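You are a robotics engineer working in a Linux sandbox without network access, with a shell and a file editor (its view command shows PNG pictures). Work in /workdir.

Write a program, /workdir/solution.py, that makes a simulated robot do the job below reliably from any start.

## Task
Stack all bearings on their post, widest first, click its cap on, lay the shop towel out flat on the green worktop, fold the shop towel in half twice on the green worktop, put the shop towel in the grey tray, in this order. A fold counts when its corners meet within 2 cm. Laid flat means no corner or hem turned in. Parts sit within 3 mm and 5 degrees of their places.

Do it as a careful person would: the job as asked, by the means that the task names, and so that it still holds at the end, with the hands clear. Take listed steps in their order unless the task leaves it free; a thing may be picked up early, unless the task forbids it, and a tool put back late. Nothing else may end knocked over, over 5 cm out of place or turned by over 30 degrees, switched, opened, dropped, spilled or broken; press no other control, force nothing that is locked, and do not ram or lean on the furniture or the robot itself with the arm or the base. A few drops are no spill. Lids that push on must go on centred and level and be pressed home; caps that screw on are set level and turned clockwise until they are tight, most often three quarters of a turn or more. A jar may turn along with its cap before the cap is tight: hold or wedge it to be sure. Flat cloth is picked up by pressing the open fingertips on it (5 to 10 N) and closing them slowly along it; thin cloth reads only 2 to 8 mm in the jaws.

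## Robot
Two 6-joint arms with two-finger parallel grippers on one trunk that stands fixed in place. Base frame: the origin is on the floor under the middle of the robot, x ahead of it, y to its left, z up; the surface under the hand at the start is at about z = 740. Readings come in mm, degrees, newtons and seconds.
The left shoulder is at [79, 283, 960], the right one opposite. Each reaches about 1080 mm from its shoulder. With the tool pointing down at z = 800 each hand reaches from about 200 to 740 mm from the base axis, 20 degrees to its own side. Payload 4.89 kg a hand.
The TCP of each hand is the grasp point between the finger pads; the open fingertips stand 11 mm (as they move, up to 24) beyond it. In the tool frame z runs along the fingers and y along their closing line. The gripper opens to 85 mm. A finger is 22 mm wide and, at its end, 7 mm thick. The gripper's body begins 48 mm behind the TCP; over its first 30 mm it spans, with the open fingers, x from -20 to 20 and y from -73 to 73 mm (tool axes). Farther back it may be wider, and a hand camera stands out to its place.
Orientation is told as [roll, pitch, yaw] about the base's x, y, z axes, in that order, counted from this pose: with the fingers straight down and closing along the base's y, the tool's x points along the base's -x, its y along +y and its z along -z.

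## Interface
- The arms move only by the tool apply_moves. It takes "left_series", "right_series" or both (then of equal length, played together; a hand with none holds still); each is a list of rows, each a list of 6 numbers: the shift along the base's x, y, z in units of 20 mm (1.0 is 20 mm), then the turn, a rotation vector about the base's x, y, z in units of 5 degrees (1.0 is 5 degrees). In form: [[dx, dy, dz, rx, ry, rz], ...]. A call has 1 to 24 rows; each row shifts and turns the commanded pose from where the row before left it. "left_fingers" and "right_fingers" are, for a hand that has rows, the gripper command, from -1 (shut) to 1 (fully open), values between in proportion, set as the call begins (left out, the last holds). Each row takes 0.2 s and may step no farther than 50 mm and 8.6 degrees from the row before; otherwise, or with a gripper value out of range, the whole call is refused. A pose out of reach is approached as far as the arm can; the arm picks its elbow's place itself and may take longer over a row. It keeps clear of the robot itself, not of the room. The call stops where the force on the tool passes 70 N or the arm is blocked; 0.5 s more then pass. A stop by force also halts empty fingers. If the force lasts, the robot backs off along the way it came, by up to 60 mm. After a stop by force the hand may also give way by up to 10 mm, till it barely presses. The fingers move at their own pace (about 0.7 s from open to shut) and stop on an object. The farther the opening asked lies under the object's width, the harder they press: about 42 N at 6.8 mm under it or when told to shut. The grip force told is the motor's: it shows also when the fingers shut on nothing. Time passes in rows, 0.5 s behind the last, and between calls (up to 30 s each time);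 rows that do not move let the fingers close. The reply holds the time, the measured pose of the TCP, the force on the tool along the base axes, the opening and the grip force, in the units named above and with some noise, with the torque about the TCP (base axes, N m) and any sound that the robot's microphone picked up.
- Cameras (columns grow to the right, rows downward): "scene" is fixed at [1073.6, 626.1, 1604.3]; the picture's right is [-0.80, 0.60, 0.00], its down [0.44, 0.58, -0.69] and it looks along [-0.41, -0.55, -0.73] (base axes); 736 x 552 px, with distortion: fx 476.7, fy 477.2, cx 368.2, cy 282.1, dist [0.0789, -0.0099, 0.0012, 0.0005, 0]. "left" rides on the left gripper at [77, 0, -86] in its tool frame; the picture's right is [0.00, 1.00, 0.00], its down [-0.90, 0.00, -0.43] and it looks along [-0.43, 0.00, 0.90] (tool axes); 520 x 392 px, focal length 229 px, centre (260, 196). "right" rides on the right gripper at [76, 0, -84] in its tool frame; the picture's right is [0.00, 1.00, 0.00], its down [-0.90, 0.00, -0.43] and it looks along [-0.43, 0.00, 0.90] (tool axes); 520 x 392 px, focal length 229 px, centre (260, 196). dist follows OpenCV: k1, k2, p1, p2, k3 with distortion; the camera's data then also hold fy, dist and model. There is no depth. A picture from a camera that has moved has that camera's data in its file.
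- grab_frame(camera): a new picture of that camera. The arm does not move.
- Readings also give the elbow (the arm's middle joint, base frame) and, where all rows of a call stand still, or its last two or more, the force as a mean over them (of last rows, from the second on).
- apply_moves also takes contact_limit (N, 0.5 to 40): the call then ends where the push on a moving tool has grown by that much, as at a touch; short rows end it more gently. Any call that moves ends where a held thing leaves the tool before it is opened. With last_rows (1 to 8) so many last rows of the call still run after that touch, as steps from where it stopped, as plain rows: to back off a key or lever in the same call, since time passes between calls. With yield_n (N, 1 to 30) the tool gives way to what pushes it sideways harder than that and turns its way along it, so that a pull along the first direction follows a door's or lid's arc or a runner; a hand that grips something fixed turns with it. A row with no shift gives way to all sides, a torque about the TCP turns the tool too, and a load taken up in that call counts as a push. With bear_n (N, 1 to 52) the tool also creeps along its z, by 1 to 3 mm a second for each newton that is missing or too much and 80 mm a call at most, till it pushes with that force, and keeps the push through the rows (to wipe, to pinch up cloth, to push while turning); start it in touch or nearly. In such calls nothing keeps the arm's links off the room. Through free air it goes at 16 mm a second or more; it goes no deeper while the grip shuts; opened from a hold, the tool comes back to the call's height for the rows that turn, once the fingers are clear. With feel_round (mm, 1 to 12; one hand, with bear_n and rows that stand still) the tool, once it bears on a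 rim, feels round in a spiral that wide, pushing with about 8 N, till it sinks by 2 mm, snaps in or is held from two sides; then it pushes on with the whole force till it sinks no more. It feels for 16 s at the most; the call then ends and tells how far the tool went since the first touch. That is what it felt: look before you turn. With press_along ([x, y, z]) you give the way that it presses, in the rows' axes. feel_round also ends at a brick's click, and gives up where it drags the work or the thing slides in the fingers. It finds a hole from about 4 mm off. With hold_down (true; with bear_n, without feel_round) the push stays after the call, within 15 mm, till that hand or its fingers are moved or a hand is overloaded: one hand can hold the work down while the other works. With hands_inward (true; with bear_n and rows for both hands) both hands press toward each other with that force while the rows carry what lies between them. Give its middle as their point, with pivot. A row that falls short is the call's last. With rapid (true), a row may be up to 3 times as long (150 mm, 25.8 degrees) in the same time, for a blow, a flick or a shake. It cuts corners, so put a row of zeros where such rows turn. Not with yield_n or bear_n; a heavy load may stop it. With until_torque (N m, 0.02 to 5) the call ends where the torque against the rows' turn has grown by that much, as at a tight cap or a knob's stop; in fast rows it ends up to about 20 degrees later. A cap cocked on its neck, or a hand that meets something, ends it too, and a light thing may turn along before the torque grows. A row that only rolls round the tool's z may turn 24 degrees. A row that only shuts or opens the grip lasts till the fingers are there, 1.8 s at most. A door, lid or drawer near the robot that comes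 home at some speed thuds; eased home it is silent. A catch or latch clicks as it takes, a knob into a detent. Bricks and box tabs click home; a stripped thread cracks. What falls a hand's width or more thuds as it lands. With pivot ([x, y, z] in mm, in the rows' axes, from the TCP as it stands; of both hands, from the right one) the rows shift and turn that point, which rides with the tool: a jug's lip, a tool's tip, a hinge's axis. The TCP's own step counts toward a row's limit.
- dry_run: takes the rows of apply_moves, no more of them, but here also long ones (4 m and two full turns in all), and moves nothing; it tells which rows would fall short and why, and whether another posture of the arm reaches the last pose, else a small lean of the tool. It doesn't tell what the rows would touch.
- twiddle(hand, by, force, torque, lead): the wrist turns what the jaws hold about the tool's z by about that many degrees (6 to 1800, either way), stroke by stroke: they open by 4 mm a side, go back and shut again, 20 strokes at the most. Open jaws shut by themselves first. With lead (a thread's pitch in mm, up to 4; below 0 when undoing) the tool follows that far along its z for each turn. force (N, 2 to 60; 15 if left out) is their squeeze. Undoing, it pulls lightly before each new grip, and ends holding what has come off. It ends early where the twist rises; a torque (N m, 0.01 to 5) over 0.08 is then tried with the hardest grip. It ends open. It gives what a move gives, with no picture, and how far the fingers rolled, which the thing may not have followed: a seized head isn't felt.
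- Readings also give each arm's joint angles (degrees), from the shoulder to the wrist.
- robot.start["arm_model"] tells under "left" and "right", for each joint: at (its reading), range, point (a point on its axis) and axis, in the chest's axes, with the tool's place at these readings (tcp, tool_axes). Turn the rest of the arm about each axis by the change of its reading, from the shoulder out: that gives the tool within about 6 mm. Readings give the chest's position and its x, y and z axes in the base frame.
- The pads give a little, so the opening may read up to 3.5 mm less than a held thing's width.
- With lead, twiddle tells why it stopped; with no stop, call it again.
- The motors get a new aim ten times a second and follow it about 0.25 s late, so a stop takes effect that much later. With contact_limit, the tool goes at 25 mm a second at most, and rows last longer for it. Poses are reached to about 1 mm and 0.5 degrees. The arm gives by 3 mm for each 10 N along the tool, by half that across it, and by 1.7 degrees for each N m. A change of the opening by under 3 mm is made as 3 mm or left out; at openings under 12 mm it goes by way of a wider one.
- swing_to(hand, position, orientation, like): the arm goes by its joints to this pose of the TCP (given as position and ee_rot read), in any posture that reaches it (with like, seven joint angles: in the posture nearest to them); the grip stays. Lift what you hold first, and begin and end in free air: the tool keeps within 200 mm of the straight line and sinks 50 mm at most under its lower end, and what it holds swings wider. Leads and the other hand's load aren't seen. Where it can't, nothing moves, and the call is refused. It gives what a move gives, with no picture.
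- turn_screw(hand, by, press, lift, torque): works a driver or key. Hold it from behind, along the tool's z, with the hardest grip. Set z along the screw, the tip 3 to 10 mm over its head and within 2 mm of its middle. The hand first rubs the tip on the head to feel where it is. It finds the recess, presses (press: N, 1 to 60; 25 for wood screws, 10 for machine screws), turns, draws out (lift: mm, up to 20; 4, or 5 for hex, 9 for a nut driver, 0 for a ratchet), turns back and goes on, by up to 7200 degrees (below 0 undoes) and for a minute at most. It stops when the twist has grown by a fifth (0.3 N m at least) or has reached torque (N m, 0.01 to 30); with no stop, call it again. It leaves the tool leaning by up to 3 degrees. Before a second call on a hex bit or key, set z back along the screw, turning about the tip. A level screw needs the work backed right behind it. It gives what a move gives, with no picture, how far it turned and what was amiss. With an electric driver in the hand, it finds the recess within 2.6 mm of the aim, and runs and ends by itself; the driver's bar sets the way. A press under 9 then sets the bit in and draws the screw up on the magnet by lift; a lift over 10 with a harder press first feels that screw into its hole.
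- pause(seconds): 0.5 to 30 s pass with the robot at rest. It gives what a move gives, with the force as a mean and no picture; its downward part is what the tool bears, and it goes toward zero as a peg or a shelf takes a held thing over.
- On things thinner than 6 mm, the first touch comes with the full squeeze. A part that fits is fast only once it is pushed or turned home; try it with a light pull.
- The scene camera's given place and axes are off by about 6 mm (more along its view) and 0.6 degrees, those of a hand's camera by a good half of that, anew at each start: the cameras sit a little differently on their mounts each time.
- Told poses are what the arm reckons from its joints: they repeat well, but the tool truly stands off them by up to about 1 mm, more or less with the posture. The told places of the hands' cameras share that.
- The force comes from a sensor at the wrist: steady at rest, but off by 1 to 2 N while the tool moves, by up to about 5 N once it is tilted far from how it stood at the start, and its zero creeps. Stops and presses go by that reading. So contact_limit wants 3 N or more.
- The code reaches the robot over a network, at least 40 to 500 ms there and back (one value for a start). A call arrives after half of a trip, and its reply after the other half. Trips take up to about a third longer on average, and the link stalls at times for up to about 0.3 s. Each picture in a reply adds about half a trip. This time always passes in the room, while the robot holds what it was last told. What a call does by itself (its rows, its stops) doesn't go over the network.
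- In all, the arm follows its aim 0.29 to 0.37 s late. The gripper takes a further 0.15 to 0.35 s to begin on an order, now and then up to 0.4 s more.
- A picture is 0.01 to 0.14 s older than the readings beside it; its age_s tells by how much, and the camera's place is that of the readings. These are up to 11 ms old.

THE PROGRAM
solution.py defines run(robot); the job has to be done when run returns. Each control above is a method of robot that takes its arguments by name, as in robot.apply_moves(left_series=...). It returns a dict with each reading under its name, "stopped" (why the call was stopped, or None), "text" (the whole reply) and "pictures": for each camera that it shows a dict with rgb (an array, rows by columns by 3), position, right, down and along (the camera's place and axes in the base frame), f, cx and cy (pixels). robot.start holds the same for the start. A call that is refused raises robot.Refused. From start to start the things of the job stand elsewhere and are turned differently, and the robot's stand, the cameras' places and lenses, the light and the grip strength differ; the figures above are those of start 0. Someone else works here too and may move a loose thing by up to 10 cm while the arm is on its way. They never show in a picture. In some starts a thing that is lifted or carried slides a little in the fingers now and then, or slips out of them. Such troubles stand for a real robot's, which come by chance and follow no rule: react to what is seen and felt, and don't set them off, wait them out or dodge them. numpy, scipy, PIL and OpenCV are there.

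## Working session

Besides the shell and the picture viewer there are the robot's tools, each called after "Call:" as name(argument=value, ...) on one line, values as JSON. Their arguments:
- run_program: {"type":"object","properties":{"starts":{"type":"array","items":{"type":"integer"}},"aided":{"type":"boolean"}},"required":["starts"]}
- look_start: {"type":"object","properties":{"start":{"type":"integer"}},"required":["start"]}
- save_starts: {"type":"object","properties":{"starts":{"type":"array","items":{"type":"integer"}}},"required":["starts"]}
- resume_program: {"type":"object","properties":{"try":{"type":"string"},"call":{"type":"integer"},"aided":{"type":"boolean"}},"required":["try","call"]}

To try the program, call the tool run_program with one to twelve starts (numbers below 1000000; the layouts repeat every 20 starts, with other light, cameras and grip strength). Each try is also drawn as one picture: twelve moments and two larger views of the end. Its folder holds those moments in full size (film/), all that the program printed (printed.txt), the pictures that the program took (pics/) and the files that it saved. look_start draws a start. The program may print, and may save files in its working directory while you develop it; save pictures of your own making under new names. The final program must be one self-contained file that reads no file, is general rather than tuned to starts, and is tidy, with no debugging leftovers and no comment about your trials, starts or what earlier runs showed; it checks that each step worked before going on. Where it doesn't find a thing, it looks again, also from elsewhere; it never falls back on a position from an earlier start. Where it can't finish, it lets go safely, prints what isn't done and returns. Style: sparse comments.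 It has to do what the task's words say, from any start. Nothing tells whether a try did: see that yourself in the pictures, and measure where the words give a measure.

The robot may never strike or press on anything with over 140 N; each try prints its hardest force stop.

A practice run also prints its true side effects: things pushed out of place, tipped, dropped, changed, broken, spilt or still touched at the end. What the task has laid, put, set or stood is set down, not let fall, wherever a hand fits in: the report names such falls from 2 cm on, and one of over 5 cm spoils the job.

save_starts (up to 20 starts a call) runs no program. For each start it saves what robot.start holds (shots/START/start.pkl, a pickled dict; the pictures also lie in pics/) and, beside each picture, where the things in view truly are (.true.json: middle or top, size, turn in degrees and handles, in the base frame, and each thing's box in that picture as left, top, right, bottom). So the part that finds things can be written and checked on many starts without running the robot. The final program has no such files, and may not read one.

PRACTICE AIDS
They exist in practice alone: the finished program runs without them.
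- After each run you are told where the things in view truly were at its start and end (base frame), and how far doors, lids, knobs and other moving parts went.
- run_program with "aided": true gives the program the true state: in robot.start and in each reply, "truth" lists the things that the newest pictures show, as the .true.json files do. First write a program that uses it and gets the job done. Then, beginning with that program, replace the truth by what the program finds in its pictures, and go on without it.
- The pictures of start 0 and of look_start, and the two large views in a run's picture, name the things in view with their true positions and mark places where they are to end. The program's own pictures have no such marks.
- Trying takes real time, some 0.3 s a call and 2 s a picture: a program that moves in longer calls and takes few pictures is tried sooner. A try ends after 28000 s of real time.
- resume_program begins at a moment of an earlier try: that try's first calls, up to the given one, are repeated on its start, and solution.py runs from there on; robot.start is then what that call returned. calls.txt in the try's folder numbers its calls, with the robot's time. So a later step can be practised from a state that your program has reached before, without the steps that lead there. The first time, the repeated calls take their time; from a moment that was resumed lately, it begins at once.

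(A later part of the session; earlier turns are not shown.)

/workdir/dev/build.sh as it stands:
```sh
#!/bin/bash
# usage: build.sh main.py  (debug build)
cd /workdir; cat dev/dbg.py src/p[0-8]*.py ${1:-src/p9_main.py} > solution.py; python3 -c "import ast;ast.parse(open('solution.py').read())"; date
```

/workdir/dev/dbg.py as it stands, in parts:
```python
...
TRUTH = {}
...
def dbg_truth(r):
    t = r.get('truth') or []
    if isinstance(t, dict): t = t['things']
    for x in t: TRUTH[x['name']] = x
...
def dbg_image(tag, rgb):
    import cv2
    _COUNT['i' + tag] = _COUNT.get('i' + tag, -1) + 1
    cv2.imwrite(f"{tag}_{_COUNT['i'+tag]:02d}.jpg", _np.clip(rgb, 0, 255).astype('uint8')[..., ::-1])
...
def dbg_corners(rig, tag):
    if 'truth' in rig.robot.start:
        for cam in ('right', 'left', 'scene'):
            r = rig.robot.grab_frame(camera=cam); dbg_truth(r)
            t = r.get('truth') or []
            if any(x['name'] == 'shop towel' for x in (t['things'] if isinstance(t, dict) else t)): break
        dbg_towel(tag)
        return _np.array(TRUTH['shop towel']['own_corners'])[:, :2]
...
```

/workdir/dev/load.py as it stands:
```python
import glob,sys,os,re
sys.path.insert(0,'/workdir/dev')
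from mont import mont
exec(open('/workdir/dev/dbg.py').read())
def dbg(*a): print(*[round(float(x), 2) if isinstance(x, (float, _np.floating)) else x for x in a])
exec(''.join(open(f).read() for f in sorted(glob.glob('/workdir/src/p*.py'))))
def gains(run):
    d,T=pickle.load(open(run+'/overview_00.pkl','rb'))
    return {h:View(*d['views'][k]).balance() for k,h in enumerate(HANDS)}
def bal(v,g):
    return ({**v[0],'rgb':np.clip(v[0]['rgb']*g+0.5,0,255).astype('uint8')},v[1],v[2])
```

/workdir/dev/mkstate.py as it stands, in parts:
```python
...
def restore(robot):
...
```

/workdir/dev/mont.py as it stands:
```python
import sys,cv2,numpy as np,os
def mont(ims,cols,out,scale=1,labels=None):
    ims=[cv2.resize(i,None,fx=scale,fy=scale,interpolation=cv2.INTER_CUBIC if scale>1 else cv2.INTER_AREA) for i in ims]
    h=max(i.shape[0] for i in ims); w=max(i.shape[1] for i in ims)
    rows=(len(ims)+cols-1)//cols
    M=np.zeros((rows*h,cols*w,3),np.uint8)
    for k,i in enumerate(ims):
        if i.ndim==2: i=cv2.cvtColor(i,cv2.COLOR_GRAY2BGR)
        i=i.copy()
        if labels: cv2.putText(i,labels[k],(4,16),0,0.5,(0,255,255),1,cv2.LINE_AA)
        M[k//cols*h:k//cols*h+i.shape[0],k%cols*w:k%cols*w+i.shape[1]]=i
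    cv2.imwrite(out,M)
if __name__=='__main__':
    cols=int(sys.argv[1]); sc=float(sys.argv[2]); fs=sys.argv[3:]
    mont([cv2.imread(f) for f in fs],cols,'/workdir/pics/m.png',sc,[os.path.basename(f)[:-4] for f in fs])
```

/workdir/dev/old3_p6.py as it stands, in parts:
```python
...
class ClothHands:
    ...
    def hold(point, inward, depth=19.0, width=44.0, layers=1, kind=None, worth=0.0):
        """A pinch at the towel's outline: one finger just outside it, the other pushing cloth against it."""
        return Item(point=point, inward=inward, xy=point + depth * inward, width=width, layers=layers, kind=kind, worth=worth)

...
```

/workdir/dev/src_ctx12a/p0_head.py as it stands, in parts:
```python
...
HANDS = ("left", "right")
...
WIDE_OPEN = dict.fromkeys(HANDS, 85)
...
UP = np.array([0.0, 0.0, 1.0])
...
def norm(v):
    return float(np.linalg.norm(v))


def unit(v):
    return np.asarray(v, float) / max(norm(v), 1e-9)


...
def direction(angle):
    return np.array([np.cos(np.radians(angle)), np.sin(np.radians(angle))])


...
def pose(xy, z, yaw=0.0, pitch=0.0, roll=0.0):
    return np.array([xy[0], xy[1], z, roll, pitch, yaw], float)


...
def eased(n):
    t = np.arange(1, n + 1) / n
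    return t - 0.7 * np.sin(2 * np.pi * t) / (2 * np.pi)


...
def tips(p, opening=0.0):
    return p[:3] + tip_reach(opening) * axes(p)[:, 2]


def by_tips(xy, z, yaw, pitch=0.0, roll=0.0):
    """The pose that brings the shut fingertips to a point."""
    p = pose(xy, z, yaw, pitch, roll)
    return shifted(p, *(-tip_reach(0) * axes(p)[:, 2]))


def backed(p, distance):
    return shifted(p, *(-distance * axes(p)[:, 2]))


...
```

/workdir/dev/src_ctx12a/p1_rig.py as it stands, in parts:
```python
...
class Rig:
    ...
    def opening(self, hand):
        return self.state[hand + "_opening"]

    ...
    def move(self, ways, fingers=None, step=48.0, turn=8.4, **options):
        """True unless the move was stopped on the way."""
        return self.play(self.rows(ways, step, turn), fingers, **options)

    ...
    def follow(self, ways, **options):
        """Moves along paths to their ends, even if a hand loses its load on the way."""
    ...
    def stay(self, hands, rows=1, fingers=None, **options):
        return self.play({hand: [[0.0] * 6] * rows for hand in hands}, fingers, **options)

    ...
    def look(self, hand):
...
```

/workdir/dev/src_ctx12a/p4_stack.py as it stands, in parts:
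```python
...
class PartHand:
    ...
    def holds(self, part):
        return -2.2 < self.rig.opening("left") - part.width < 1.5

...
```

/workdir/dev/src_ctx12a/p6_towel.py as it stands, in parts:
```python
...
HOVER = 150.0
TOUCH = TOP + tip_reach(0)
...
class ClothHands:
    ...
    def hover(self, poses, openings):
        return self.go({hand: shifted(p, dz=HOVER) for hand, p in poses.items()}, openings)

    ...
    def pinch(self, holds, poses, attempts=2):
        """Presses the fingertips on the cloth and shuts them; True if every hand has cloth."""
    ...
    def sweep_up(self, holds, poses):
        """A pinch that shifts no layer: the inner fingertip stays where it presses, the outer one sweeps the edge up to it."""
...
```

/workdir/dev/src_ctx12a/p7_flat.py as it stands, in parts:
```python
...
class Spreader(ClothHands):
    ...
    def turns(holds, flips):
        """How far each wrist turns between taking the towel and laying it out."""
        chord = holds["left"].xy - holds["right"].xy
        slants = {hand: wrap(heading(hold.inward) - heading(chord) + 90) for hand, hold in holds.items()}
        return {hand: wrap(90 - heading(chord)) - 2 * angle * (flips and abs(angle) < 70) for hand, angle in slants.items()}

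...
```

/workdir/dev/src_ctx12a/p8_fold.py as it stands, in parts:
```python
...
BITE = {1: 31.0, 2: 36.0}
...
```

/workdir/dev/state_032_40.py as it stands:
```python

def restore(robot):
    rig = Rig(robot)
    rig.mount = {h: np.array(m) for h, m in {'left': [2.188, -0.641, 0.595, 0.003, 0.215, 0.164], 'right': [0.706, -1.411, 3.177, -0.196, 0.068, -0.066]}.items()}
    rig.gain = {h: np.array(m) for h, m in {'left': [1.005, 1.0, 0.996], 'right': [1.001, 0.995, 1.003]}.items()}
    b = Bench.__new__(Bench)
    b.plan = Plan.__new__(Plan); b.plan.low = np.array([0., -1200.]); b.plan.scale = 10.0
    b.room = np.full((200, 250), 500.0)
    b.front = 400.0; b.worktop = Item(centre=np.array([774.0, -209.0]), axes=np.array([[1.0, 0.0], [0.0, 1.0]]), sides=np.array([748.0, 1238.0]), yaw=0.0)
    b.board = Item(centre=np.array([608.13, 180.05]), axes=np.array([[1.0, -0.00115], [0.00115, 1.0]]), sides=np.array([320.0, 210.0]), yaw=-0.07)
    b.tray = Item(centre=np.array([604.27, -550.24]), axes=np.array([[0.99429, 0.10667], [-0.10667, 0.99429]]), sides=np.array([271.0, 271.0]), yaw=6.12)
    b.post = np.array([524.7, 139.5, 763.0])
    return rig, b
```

View /workdir/pics/m.png

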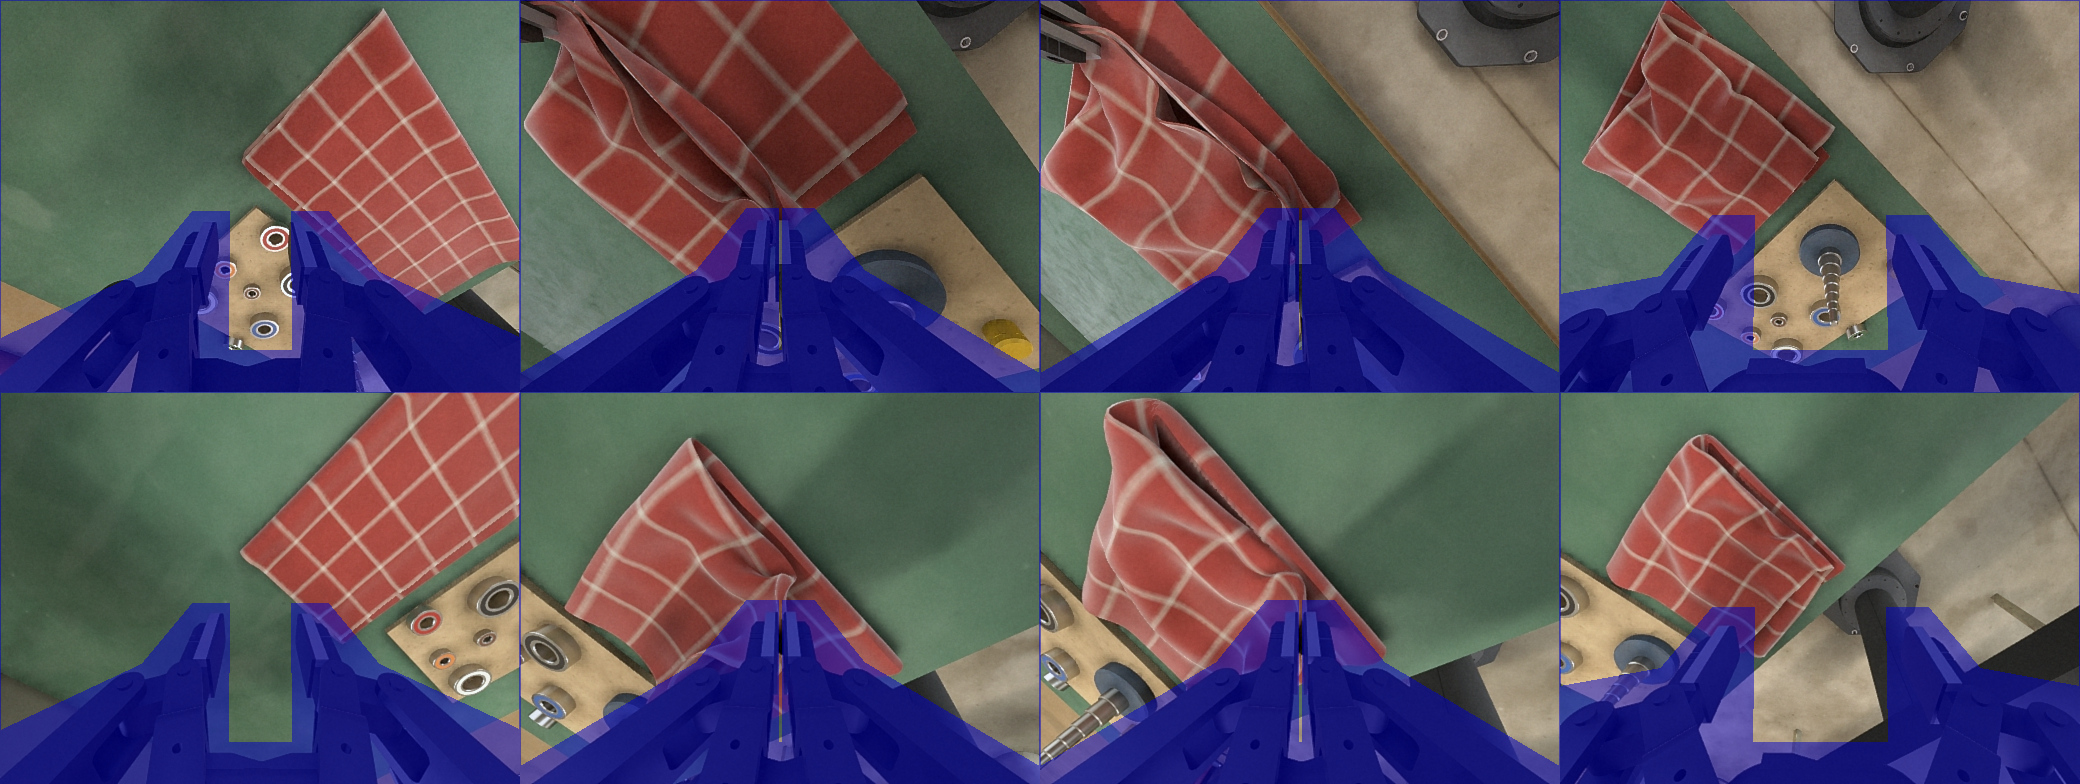

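```bash
cd /workdir && cat > dev/m60.py <<'E'
def tru(rig, tag):
    dbg_corners(rig, tag)
    return np.array(TRUTH['shop towel']['own_corners'], float) - (0, 0, 741)

def show(rig, tag, order):
    C = tru(rig, tag)
    dbg('>> %-8s' % tag, *[C[i] - C[order[0]] * (1, 1, 0) for i in order[1:]], 'At', C[order[0]], 'top', TRUTH['shop towel']['top_z'] - 740, 'tips', *[tips(rig.pose(h)) - C[order[0]] * (1, 1, 0) - (0, 0, 741) for h in HANDS], 'o', *[rig.opening(h) for h in HANDS])

class X(Folder):
    def way(self, plan, hand, start, tilt, shares):
        yaw, target = start[5] + plan.turns[hand], plan.targets[hand]
        inset = (norm(plan.targets["left"].tip - plan.targets["right"].tip) - plan.span) / 2
        end = by_tips(target.tip + (P['flap'], inset) @ target.hems, plan.z + P['land'], yaw, roll=tilt * (direction(yaw + 90) @ target.inward))
        a, b = tips(start), tips(end)
        way = []
        for s in shares:
            point = a + s * (b - a) + np.interp(s, *P['arc']) * UP
            way.append(by_tips(point, point[2], np.interp(s, P['turn'], (start[5], end[5])), roll=np.interp(s, (0.5, 0.97), (start[3], end[3]))))
        return way

def run(robot):
    dbg(time.time(), P); dbg_truth(robot.start)
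    rig, bench = restore(robot)
    job = X(rig, bench)
    def corner(tip, sx, sy):
        hems = np.array([(sx, 0), (0, sy)], float)
        return Item(tip=np.array(tip, float), hems=hems, inward=unit(hems.sum(0)), blunt=0)
    movers = {'left': corner(MOV[0], -1, -1), 'right': corner(MOV[1], -1, 1)}
    targets = {'left': corner(TGT[0], 1, -1), 'right': corner(TGT[1], 1, 1)}
    BITE[2] = P['bite']
    plan = job.plan(movers, targets, 2)
    job.hover(plan.poses, {hand: hold.width for hand, hold in plan.holds.items()})
    show(rig, 'before', ORDER)
    if P['pinch'] == 'sweep': job.sweep_up(plan.holds, plan.poses)
    else: job.pinch(plan.holds, plan.poses, 1)
    show(rig, 'pinched', ORDER)
    V = [rig.look(h) for h in HANDS]
    starts = {hand: rig.pose(hand) for hand in HANDS}
    plan.span = norm(tips(starts["left"]) - tips(starts["right"])) + P['span']
    rig.follow({hand: job.way(plan, hand, starts[hand], P['tilt'], eased(P['rows'])) for hand in HANDS})
    show(rig, 'landed', ORDER)
    V += [rig.look(h) for h in HANDS]
    rig.stay(HANDS, 3, dict.fromkeys(HANDS, P['open']))
    show(rig, 'opened', ORDER)
    away = {hand: backed(rig.pose(hand), 35) for hand in HANDS}
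    rig.move(away, step=12)
    show(rig, 'backed', ORDER)
    V += [rig.look(h) for h in HANDS]
    rig.move({hand: pose(p, TOUCH + HOVER, p[5]) for hand, p in away.items()}, WIDE_OPEN)
    show(rig, 'risen', ORDER)
    V += [rig.look(h) for h in HANDS]
    dbg_image('v', np.vstack([np.hstack([v.rgb for v in V[k::2]]) for k in (0, 1)]))
    dbg(time.time())
E
cat > dev/rx.sh <<'E'
#!/bin/bash
# usage: rx.sh STATE MAIN 'python lines'
cd /workdir; (cat dev/state_$1.py $2; echo; echo "$3") > /tmp/main_x.py; dev/build.sh /tmp/main_x.py
E
chmod +x dev/rx.sh
cat >> dev/state_032_40.py <<'E'
MOV = [(823, 46), (825, -147)]; TGT = [(431, 53), (427, -148)]; ORDER = [2, 3, 0, 1]
BASE = dict(bite=36, pinch='sweep', span=3, tilt=20, rows=24, open=14, flap=24, land=10, turn=(0.05, 0.8), arc=((0, 0.1, 0.25, 0.4, 0.65, 0.8, 1), (0, 30, 55, 55, 12, 3, 0)))
E
dev/rx.sh 032_40 dev/m60.py "P = dict(BASE)"
```

```text
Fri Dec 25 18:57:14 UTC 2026
```

Call:
resume_program(try="032_start40", call=166, aided=true)

```text
start 40: the program ran to its end; ended at 314 s after 34 calls; force stops 0; side effects: none; picture: runs/033_start40/film.png
truly, at the start (base frame, mm): white-sealed bearing middle [726.0, 240.0, 755.0], turned -90.0 degrees; black-sealed bearing middle [644.0, 118.0, 756.0], turned -90.0 degrees; blue-sealed bearing middle [611.0, 220.0, 756.0], turned -28.0 degrees; red-sealed bearing middle [723.0, 87.0, 755.0], turned 39.0 degrees; green-sealed bearing middle [612.0, 293.0, 752.0], turned -130.0 degrees; orange-sealed bearing middle [736.0, 170.0, 754.0], turned -90.0 degrees; brown-sealed bearing middle [676.0, 180.0, 753.0], turned -90.0 degrees; keeper cap middle [478.0, 225.0, 758.0], turned 77.0 degrees; shop towel middle [712.0, -206.0, 761.0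], its own corners [[684.0, -205.0, 741.0], [627.0, -290.0, 759.0], [769.0, -255.0, 741.0], [806.0, -76.0, 744.0]], 25% lying open; green worktop top [797.0, -210.0, 740.0], turned -90.0 degrees; grey tray top [603.0, -550.0, 744.0], turned -84.0 degrees; bearing post middle [523.0, 140.0, 804.0], turned -90.0 degrees; bearing board middle [608.0, 180.0, 744.0], turned -90.0 degrees
truly, at the end (base frame, mm): white-sealed bearing middle [726.0, 240.0, 755.0], turned -90.0 degrees; black-sealed bearing middle [644.0, 118.0, 756.0], turned -90.0 degrees; blue-sealed bearing middle [611.0, 220.0, 756.0], turned -28.0 degrees; red-sealed bearing middle [723.0, 87.0, 755.0], turned 39.0 degrees; green-sealed bearing middle [612.0, 293.0, 752.0], turned -130.0 degrees; orange-sealed bearing middle [736.0, 170.0, 754.0], turned -90.0 degrees; brown-sealed bearing middle [676.0, 180.0, 753.0], turned -90.0 degrees; keeper cap middle [478.0, 225.0, 758.0], turned 77.0 degrees; shop towel middle [490.0, -52.0, 745.0], its own corners [[432.0, 42.0, 743.0], [443.0, 39.0, 752.0], [388.0, 61.0, 734.0], [376.0, 41.0, 742.0]], 29% lying open; green worktop top [797.0, -210.0, 740.0], turned -90.0 degrees; grey tray top [603.0, -550.0, 744.0], turned -84.0 degrees; bearing post middle [523.0, 140.0, 804.0], turned -90.0 degrees; bearing board middle [608.0, 180.0, 744.0], turned -90.0 degrees
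```

```bash
cd /workdir; grep -E "^>>|^17" runs/033_start40/log.txt | cut -c1-220; python dev/mont.py 1 1 runs/033_start40/v_00.jpg
```

```text
1798225944.4 {'bite': 36, 'pinch': 'sweep', 'span': 3, 'tilt': 20, 'rows': 24, 'open': 14, 'flap': 24, 'land': 10, 'turn': (0.05, 0.8), 'arc': ((0, 0.1, 0.25, 0.4, 0.65, 0.8, 1), (0, 30, 55, 55, 12, 3, 0))}
>> before   [ -3. -21.  14.] [388. -14.   7.] [388.  -9.  10.] At [433.  53.   0.] top 17.0 tips [376.9 -18.9 147.8] [ 380.1 -187.8  149.2] o 40.0 40.0
>> pinched  [ -3. -21.  14.] [359. -26.  25.] [361. -29.  19.] At [435.  51.   0.] top 34.0 tips [361.7 -30.2  10.5] [ 363.4 -172.7    9.5] o 3.2 2.9
>> landed   [-12. -20.   2.] [ 69. -27.  26.] [ 64. -35.  21.] At [388.  60.  -7.] top 40.0 tips [ 67.2 -35.7  12. ] [  63.6 -179.5   12.2] o 2.9 2.9
>> opened   [-12. -20.   2.] [ 60. -27.  26.] [ 62. -37.  25.] At [388.  61.  -7.] top 34.0 tips [ 66.9 -36.5  11.8] [  63.4 -180.6   12.1] o 14.0 13.7
>> backed   [-12. -20.   1.] [ 44. -19.   2.] [ 55. -22.  11.] At [388.  61.  -7.] top 34.0 tips [ 58.5 -27.8  44.8] [  54.6 -189.4   44.2] o 14.0 13.7
>> risen    [-12. -20.   1.] [ 44. -19.   2.] [ 55. -22.  11.] At [388.  61.  -7.] top 34.0 tips [ 52.8 -22.8 149. ] [  49.5 -195.2  149.2] o 85.1 85.1
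1798226117.1
```

View /workdir/runs/033_start40/v_00.jpg

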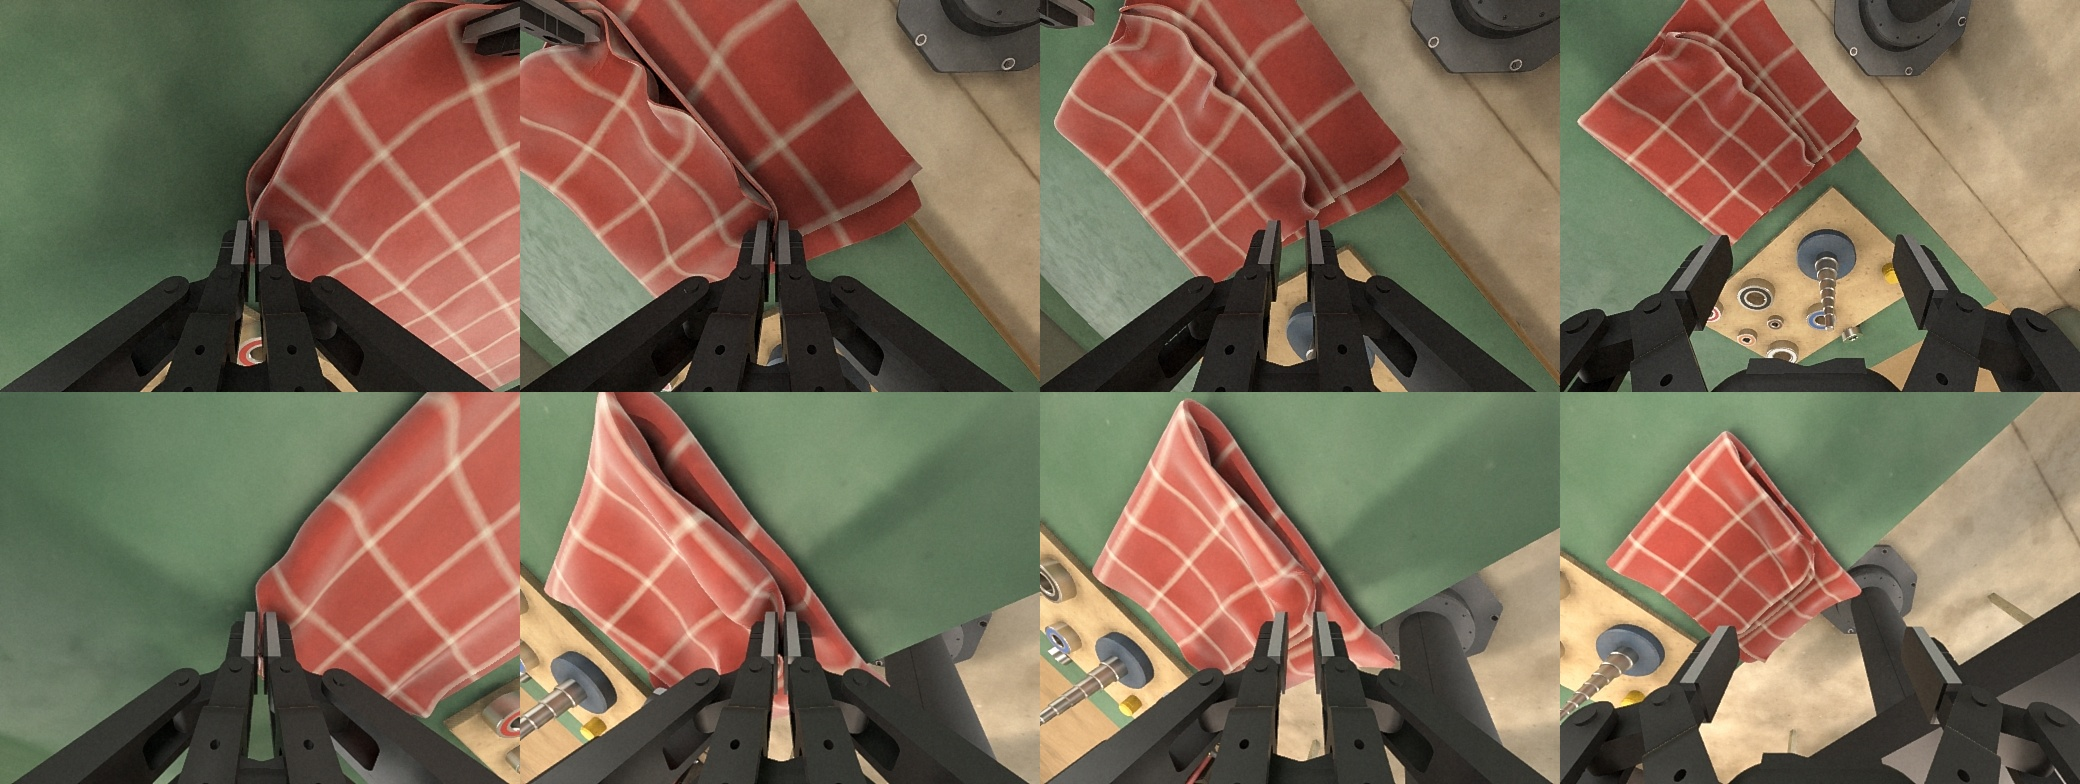

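```bash
cd /workdir && python3 - <<'E'
p='dev/m60.py'; s=open(p).read()
s=s.replace("""    rig.follow({hand: job.way(plan, hand, starts[hand], P['tilt'], eased(P['rows'])) for hand in HANDS})
""","""    cuts = P.get('cuts', (0, 0.5, 0.75, 1))
    for a, b in zip(cuts, cuts[1:]):
        rig.follow({hand: job.way(plan, hand, starts[hand], P['tilt'], a + (b - a) * eased(int(P['rows'] * (b - a)) + 2)) for hand in HANDS})
        if b < 1: show(rig, str(b), ORDER)
""")
open(p,'w').write(s)
E
dev/rx.sh 032_40 dev/m60.py "P = dict(BASE, land=20)"
```

```text
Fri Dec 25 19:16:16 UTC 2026
```

Call:
resume_program(try="032_start40", call=166, aided=true)

```text
start 40: the program ran to its end; ended at 316 s after 37 calls; force stops 0; side effects: none; picture: runs/034_start40/film.png
truly, at the start (base frame, mm): white-sealed bearing middle [726.0, 240.0, 755.0], turned -90.0 degrees; black-sealed bearing middle [644.0, 118.0, 756.0], turned -90.0 degrees; blue-sealed bearing middle [611.0, 220.0, 756.0], turned -28.0 degrees; red-sealed bearing middle [723.0, 87.0, 755.0], turned 39.0 degrees; green-sealed bearing middle [612.0, 293.0, 752.0], turned -130.0 degrees; orange-sealed bearing middle [736.0, 170.0, 754.0], turned -90.0 degrees; brown-sealed bearing middle [676.0, 180.0, 753.0], turned -90.0 degrees; keeper cap middle [478.0, 225.0, 758.0], turned 77.0 degrees; shop towel middle [712.0, -206.0, 761.0], its own corners [[684.0, -205.0, 741.0], [627.0, -290.0, 759.0], [769.0, -255.0, 741.0], [806.0, -76.0, 744.0]], 25% lying open; green worktop top [797.0, -210.0, 740.0], turned -90.0 degrees; grey tray top [603.0, -550.0, 744.0], turned -84.0 degrees; bearing post middle [523.0, 140.0, 804.0], turned -90.0 degrees; bearing board middle [608.0,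 180.0, 744.0], turned -90.0 degrees
truly, at the end (base frame, mm): white-sealed bearing middle [726.0, 240.0, 755.0], turned -90.0 degrees; black-sealed bearing middle [644.0, 118.0, 756.0], turned -90.0 degrees; blue-sealed bearing middle [611.0, 220.0, 756.0], turned -28.0 degrees; red-sealed bearing middle [723.0, 87.0, 755.0], turned 39.0 degrees; green-sealed bearing middle [612.0, 293.0, 752.0], turned -130.0 degrees; orange-sealed bearing middle [736.0, 170.0, 754.0], turned -90.0 degrees; brown-sealed bearing middle [676.0, 180.0, 753.0], turned -90.0 degrees; keeper cap middle [478.0, 225.0, 758.0], turned 77.0 degrees; shop towel middle [520.0, -49.0, 745.0], its own corners [[424.0, 42.0, 747.0], [432.0, 44.0, 750.0], [436.0, 52.0, 741.0], [428.0, 35.0, 745.0]], 26% lying open; green worktop top [797.0, -210.0, 740.0], turned -90.0 degrees; grey tray top [603.0, -550.0, 744.0], turned -84.0 degrees; bearing post middle [523.0, 140.0, 804.0], turned -90.0 degrees; bearing board middle [608.0, 180.0, 744.0], turned -90.0 degrees
```

```bash
cd /workdir; R=$(ls -d runs/*_start40 | tail -1); grep -E "^>>" $R/log.txt | cut -c1-220; cp $R/v_00.jpg pics/m.jpg
```

```text
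>> before   [ -3. -21.  14.] [388. -14.   7.] [388.  -9.  10.] At [433.  53.   0.] top 17.0 tips [377.2 -18.8 149. ] [ 379.8 -188.2  150. ] o 40.0 40.0
>> pinched  [ -2. -21.  14.] [356. -25.  25.] [362. -29.  25.] At [435.  51.   0.] top 34.0 tips [361.1 -30.3  10.5] [ 363.  -172.7    9.4] o 4.0 2.9
>> 0.5      [ -2. -21.  14.] [195. -17.  69.] [194. -26.  68.] At [435.  51.   0.] top 79.0 tips [192.1 -25.9  53.9] [ 188.1 -173.2   54.2] o 3.6 2.9
>> 0.75     [ -2. -21.  14.] [108. -21.  40.] [102. -30.  40.] At [435.  51.   0.] top 48.0 tips [104.4 -29.6  24.8] [ 104.5 -170.2   23.7] o 3.6 2.9
>> landed   [ -3. -21.  14.] [ 22. -16.  37.] [ 16. -24.  37.] At [435.  51.   0.] top 45.0 tips [ 20.1 -25.9  22.1] [  15.3 -170.7   21.7] o 4.0 2.9
>> opened   [ -3. -21.  13.] [ 14. -17.  35.] [ 13. -20.  36.] At [435.  51.   0.] top 44.0 tips [ 20.3 -25.9  22.1] [  15.6 -170.7   21.9] o 14.0 13.7
>> backed   [ -8. -17.   4.] [-12. -10.   6.] [-4. -8.  9.] At [436.  52.   0.] top 31.0 tips [ 10.8 -18.2  54.9] [   6.3 -180.7   54.4] o 14.0 13.7
>> risen    [ -8. -17.   4.] [-12. -10.   6.] [-4. -8.  9.] At [436.  52.   0.] top 31.0 tips [  4.7 -12.1 149.2] [   0.2 -185.6  149.4] o 85.1 85.1
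```

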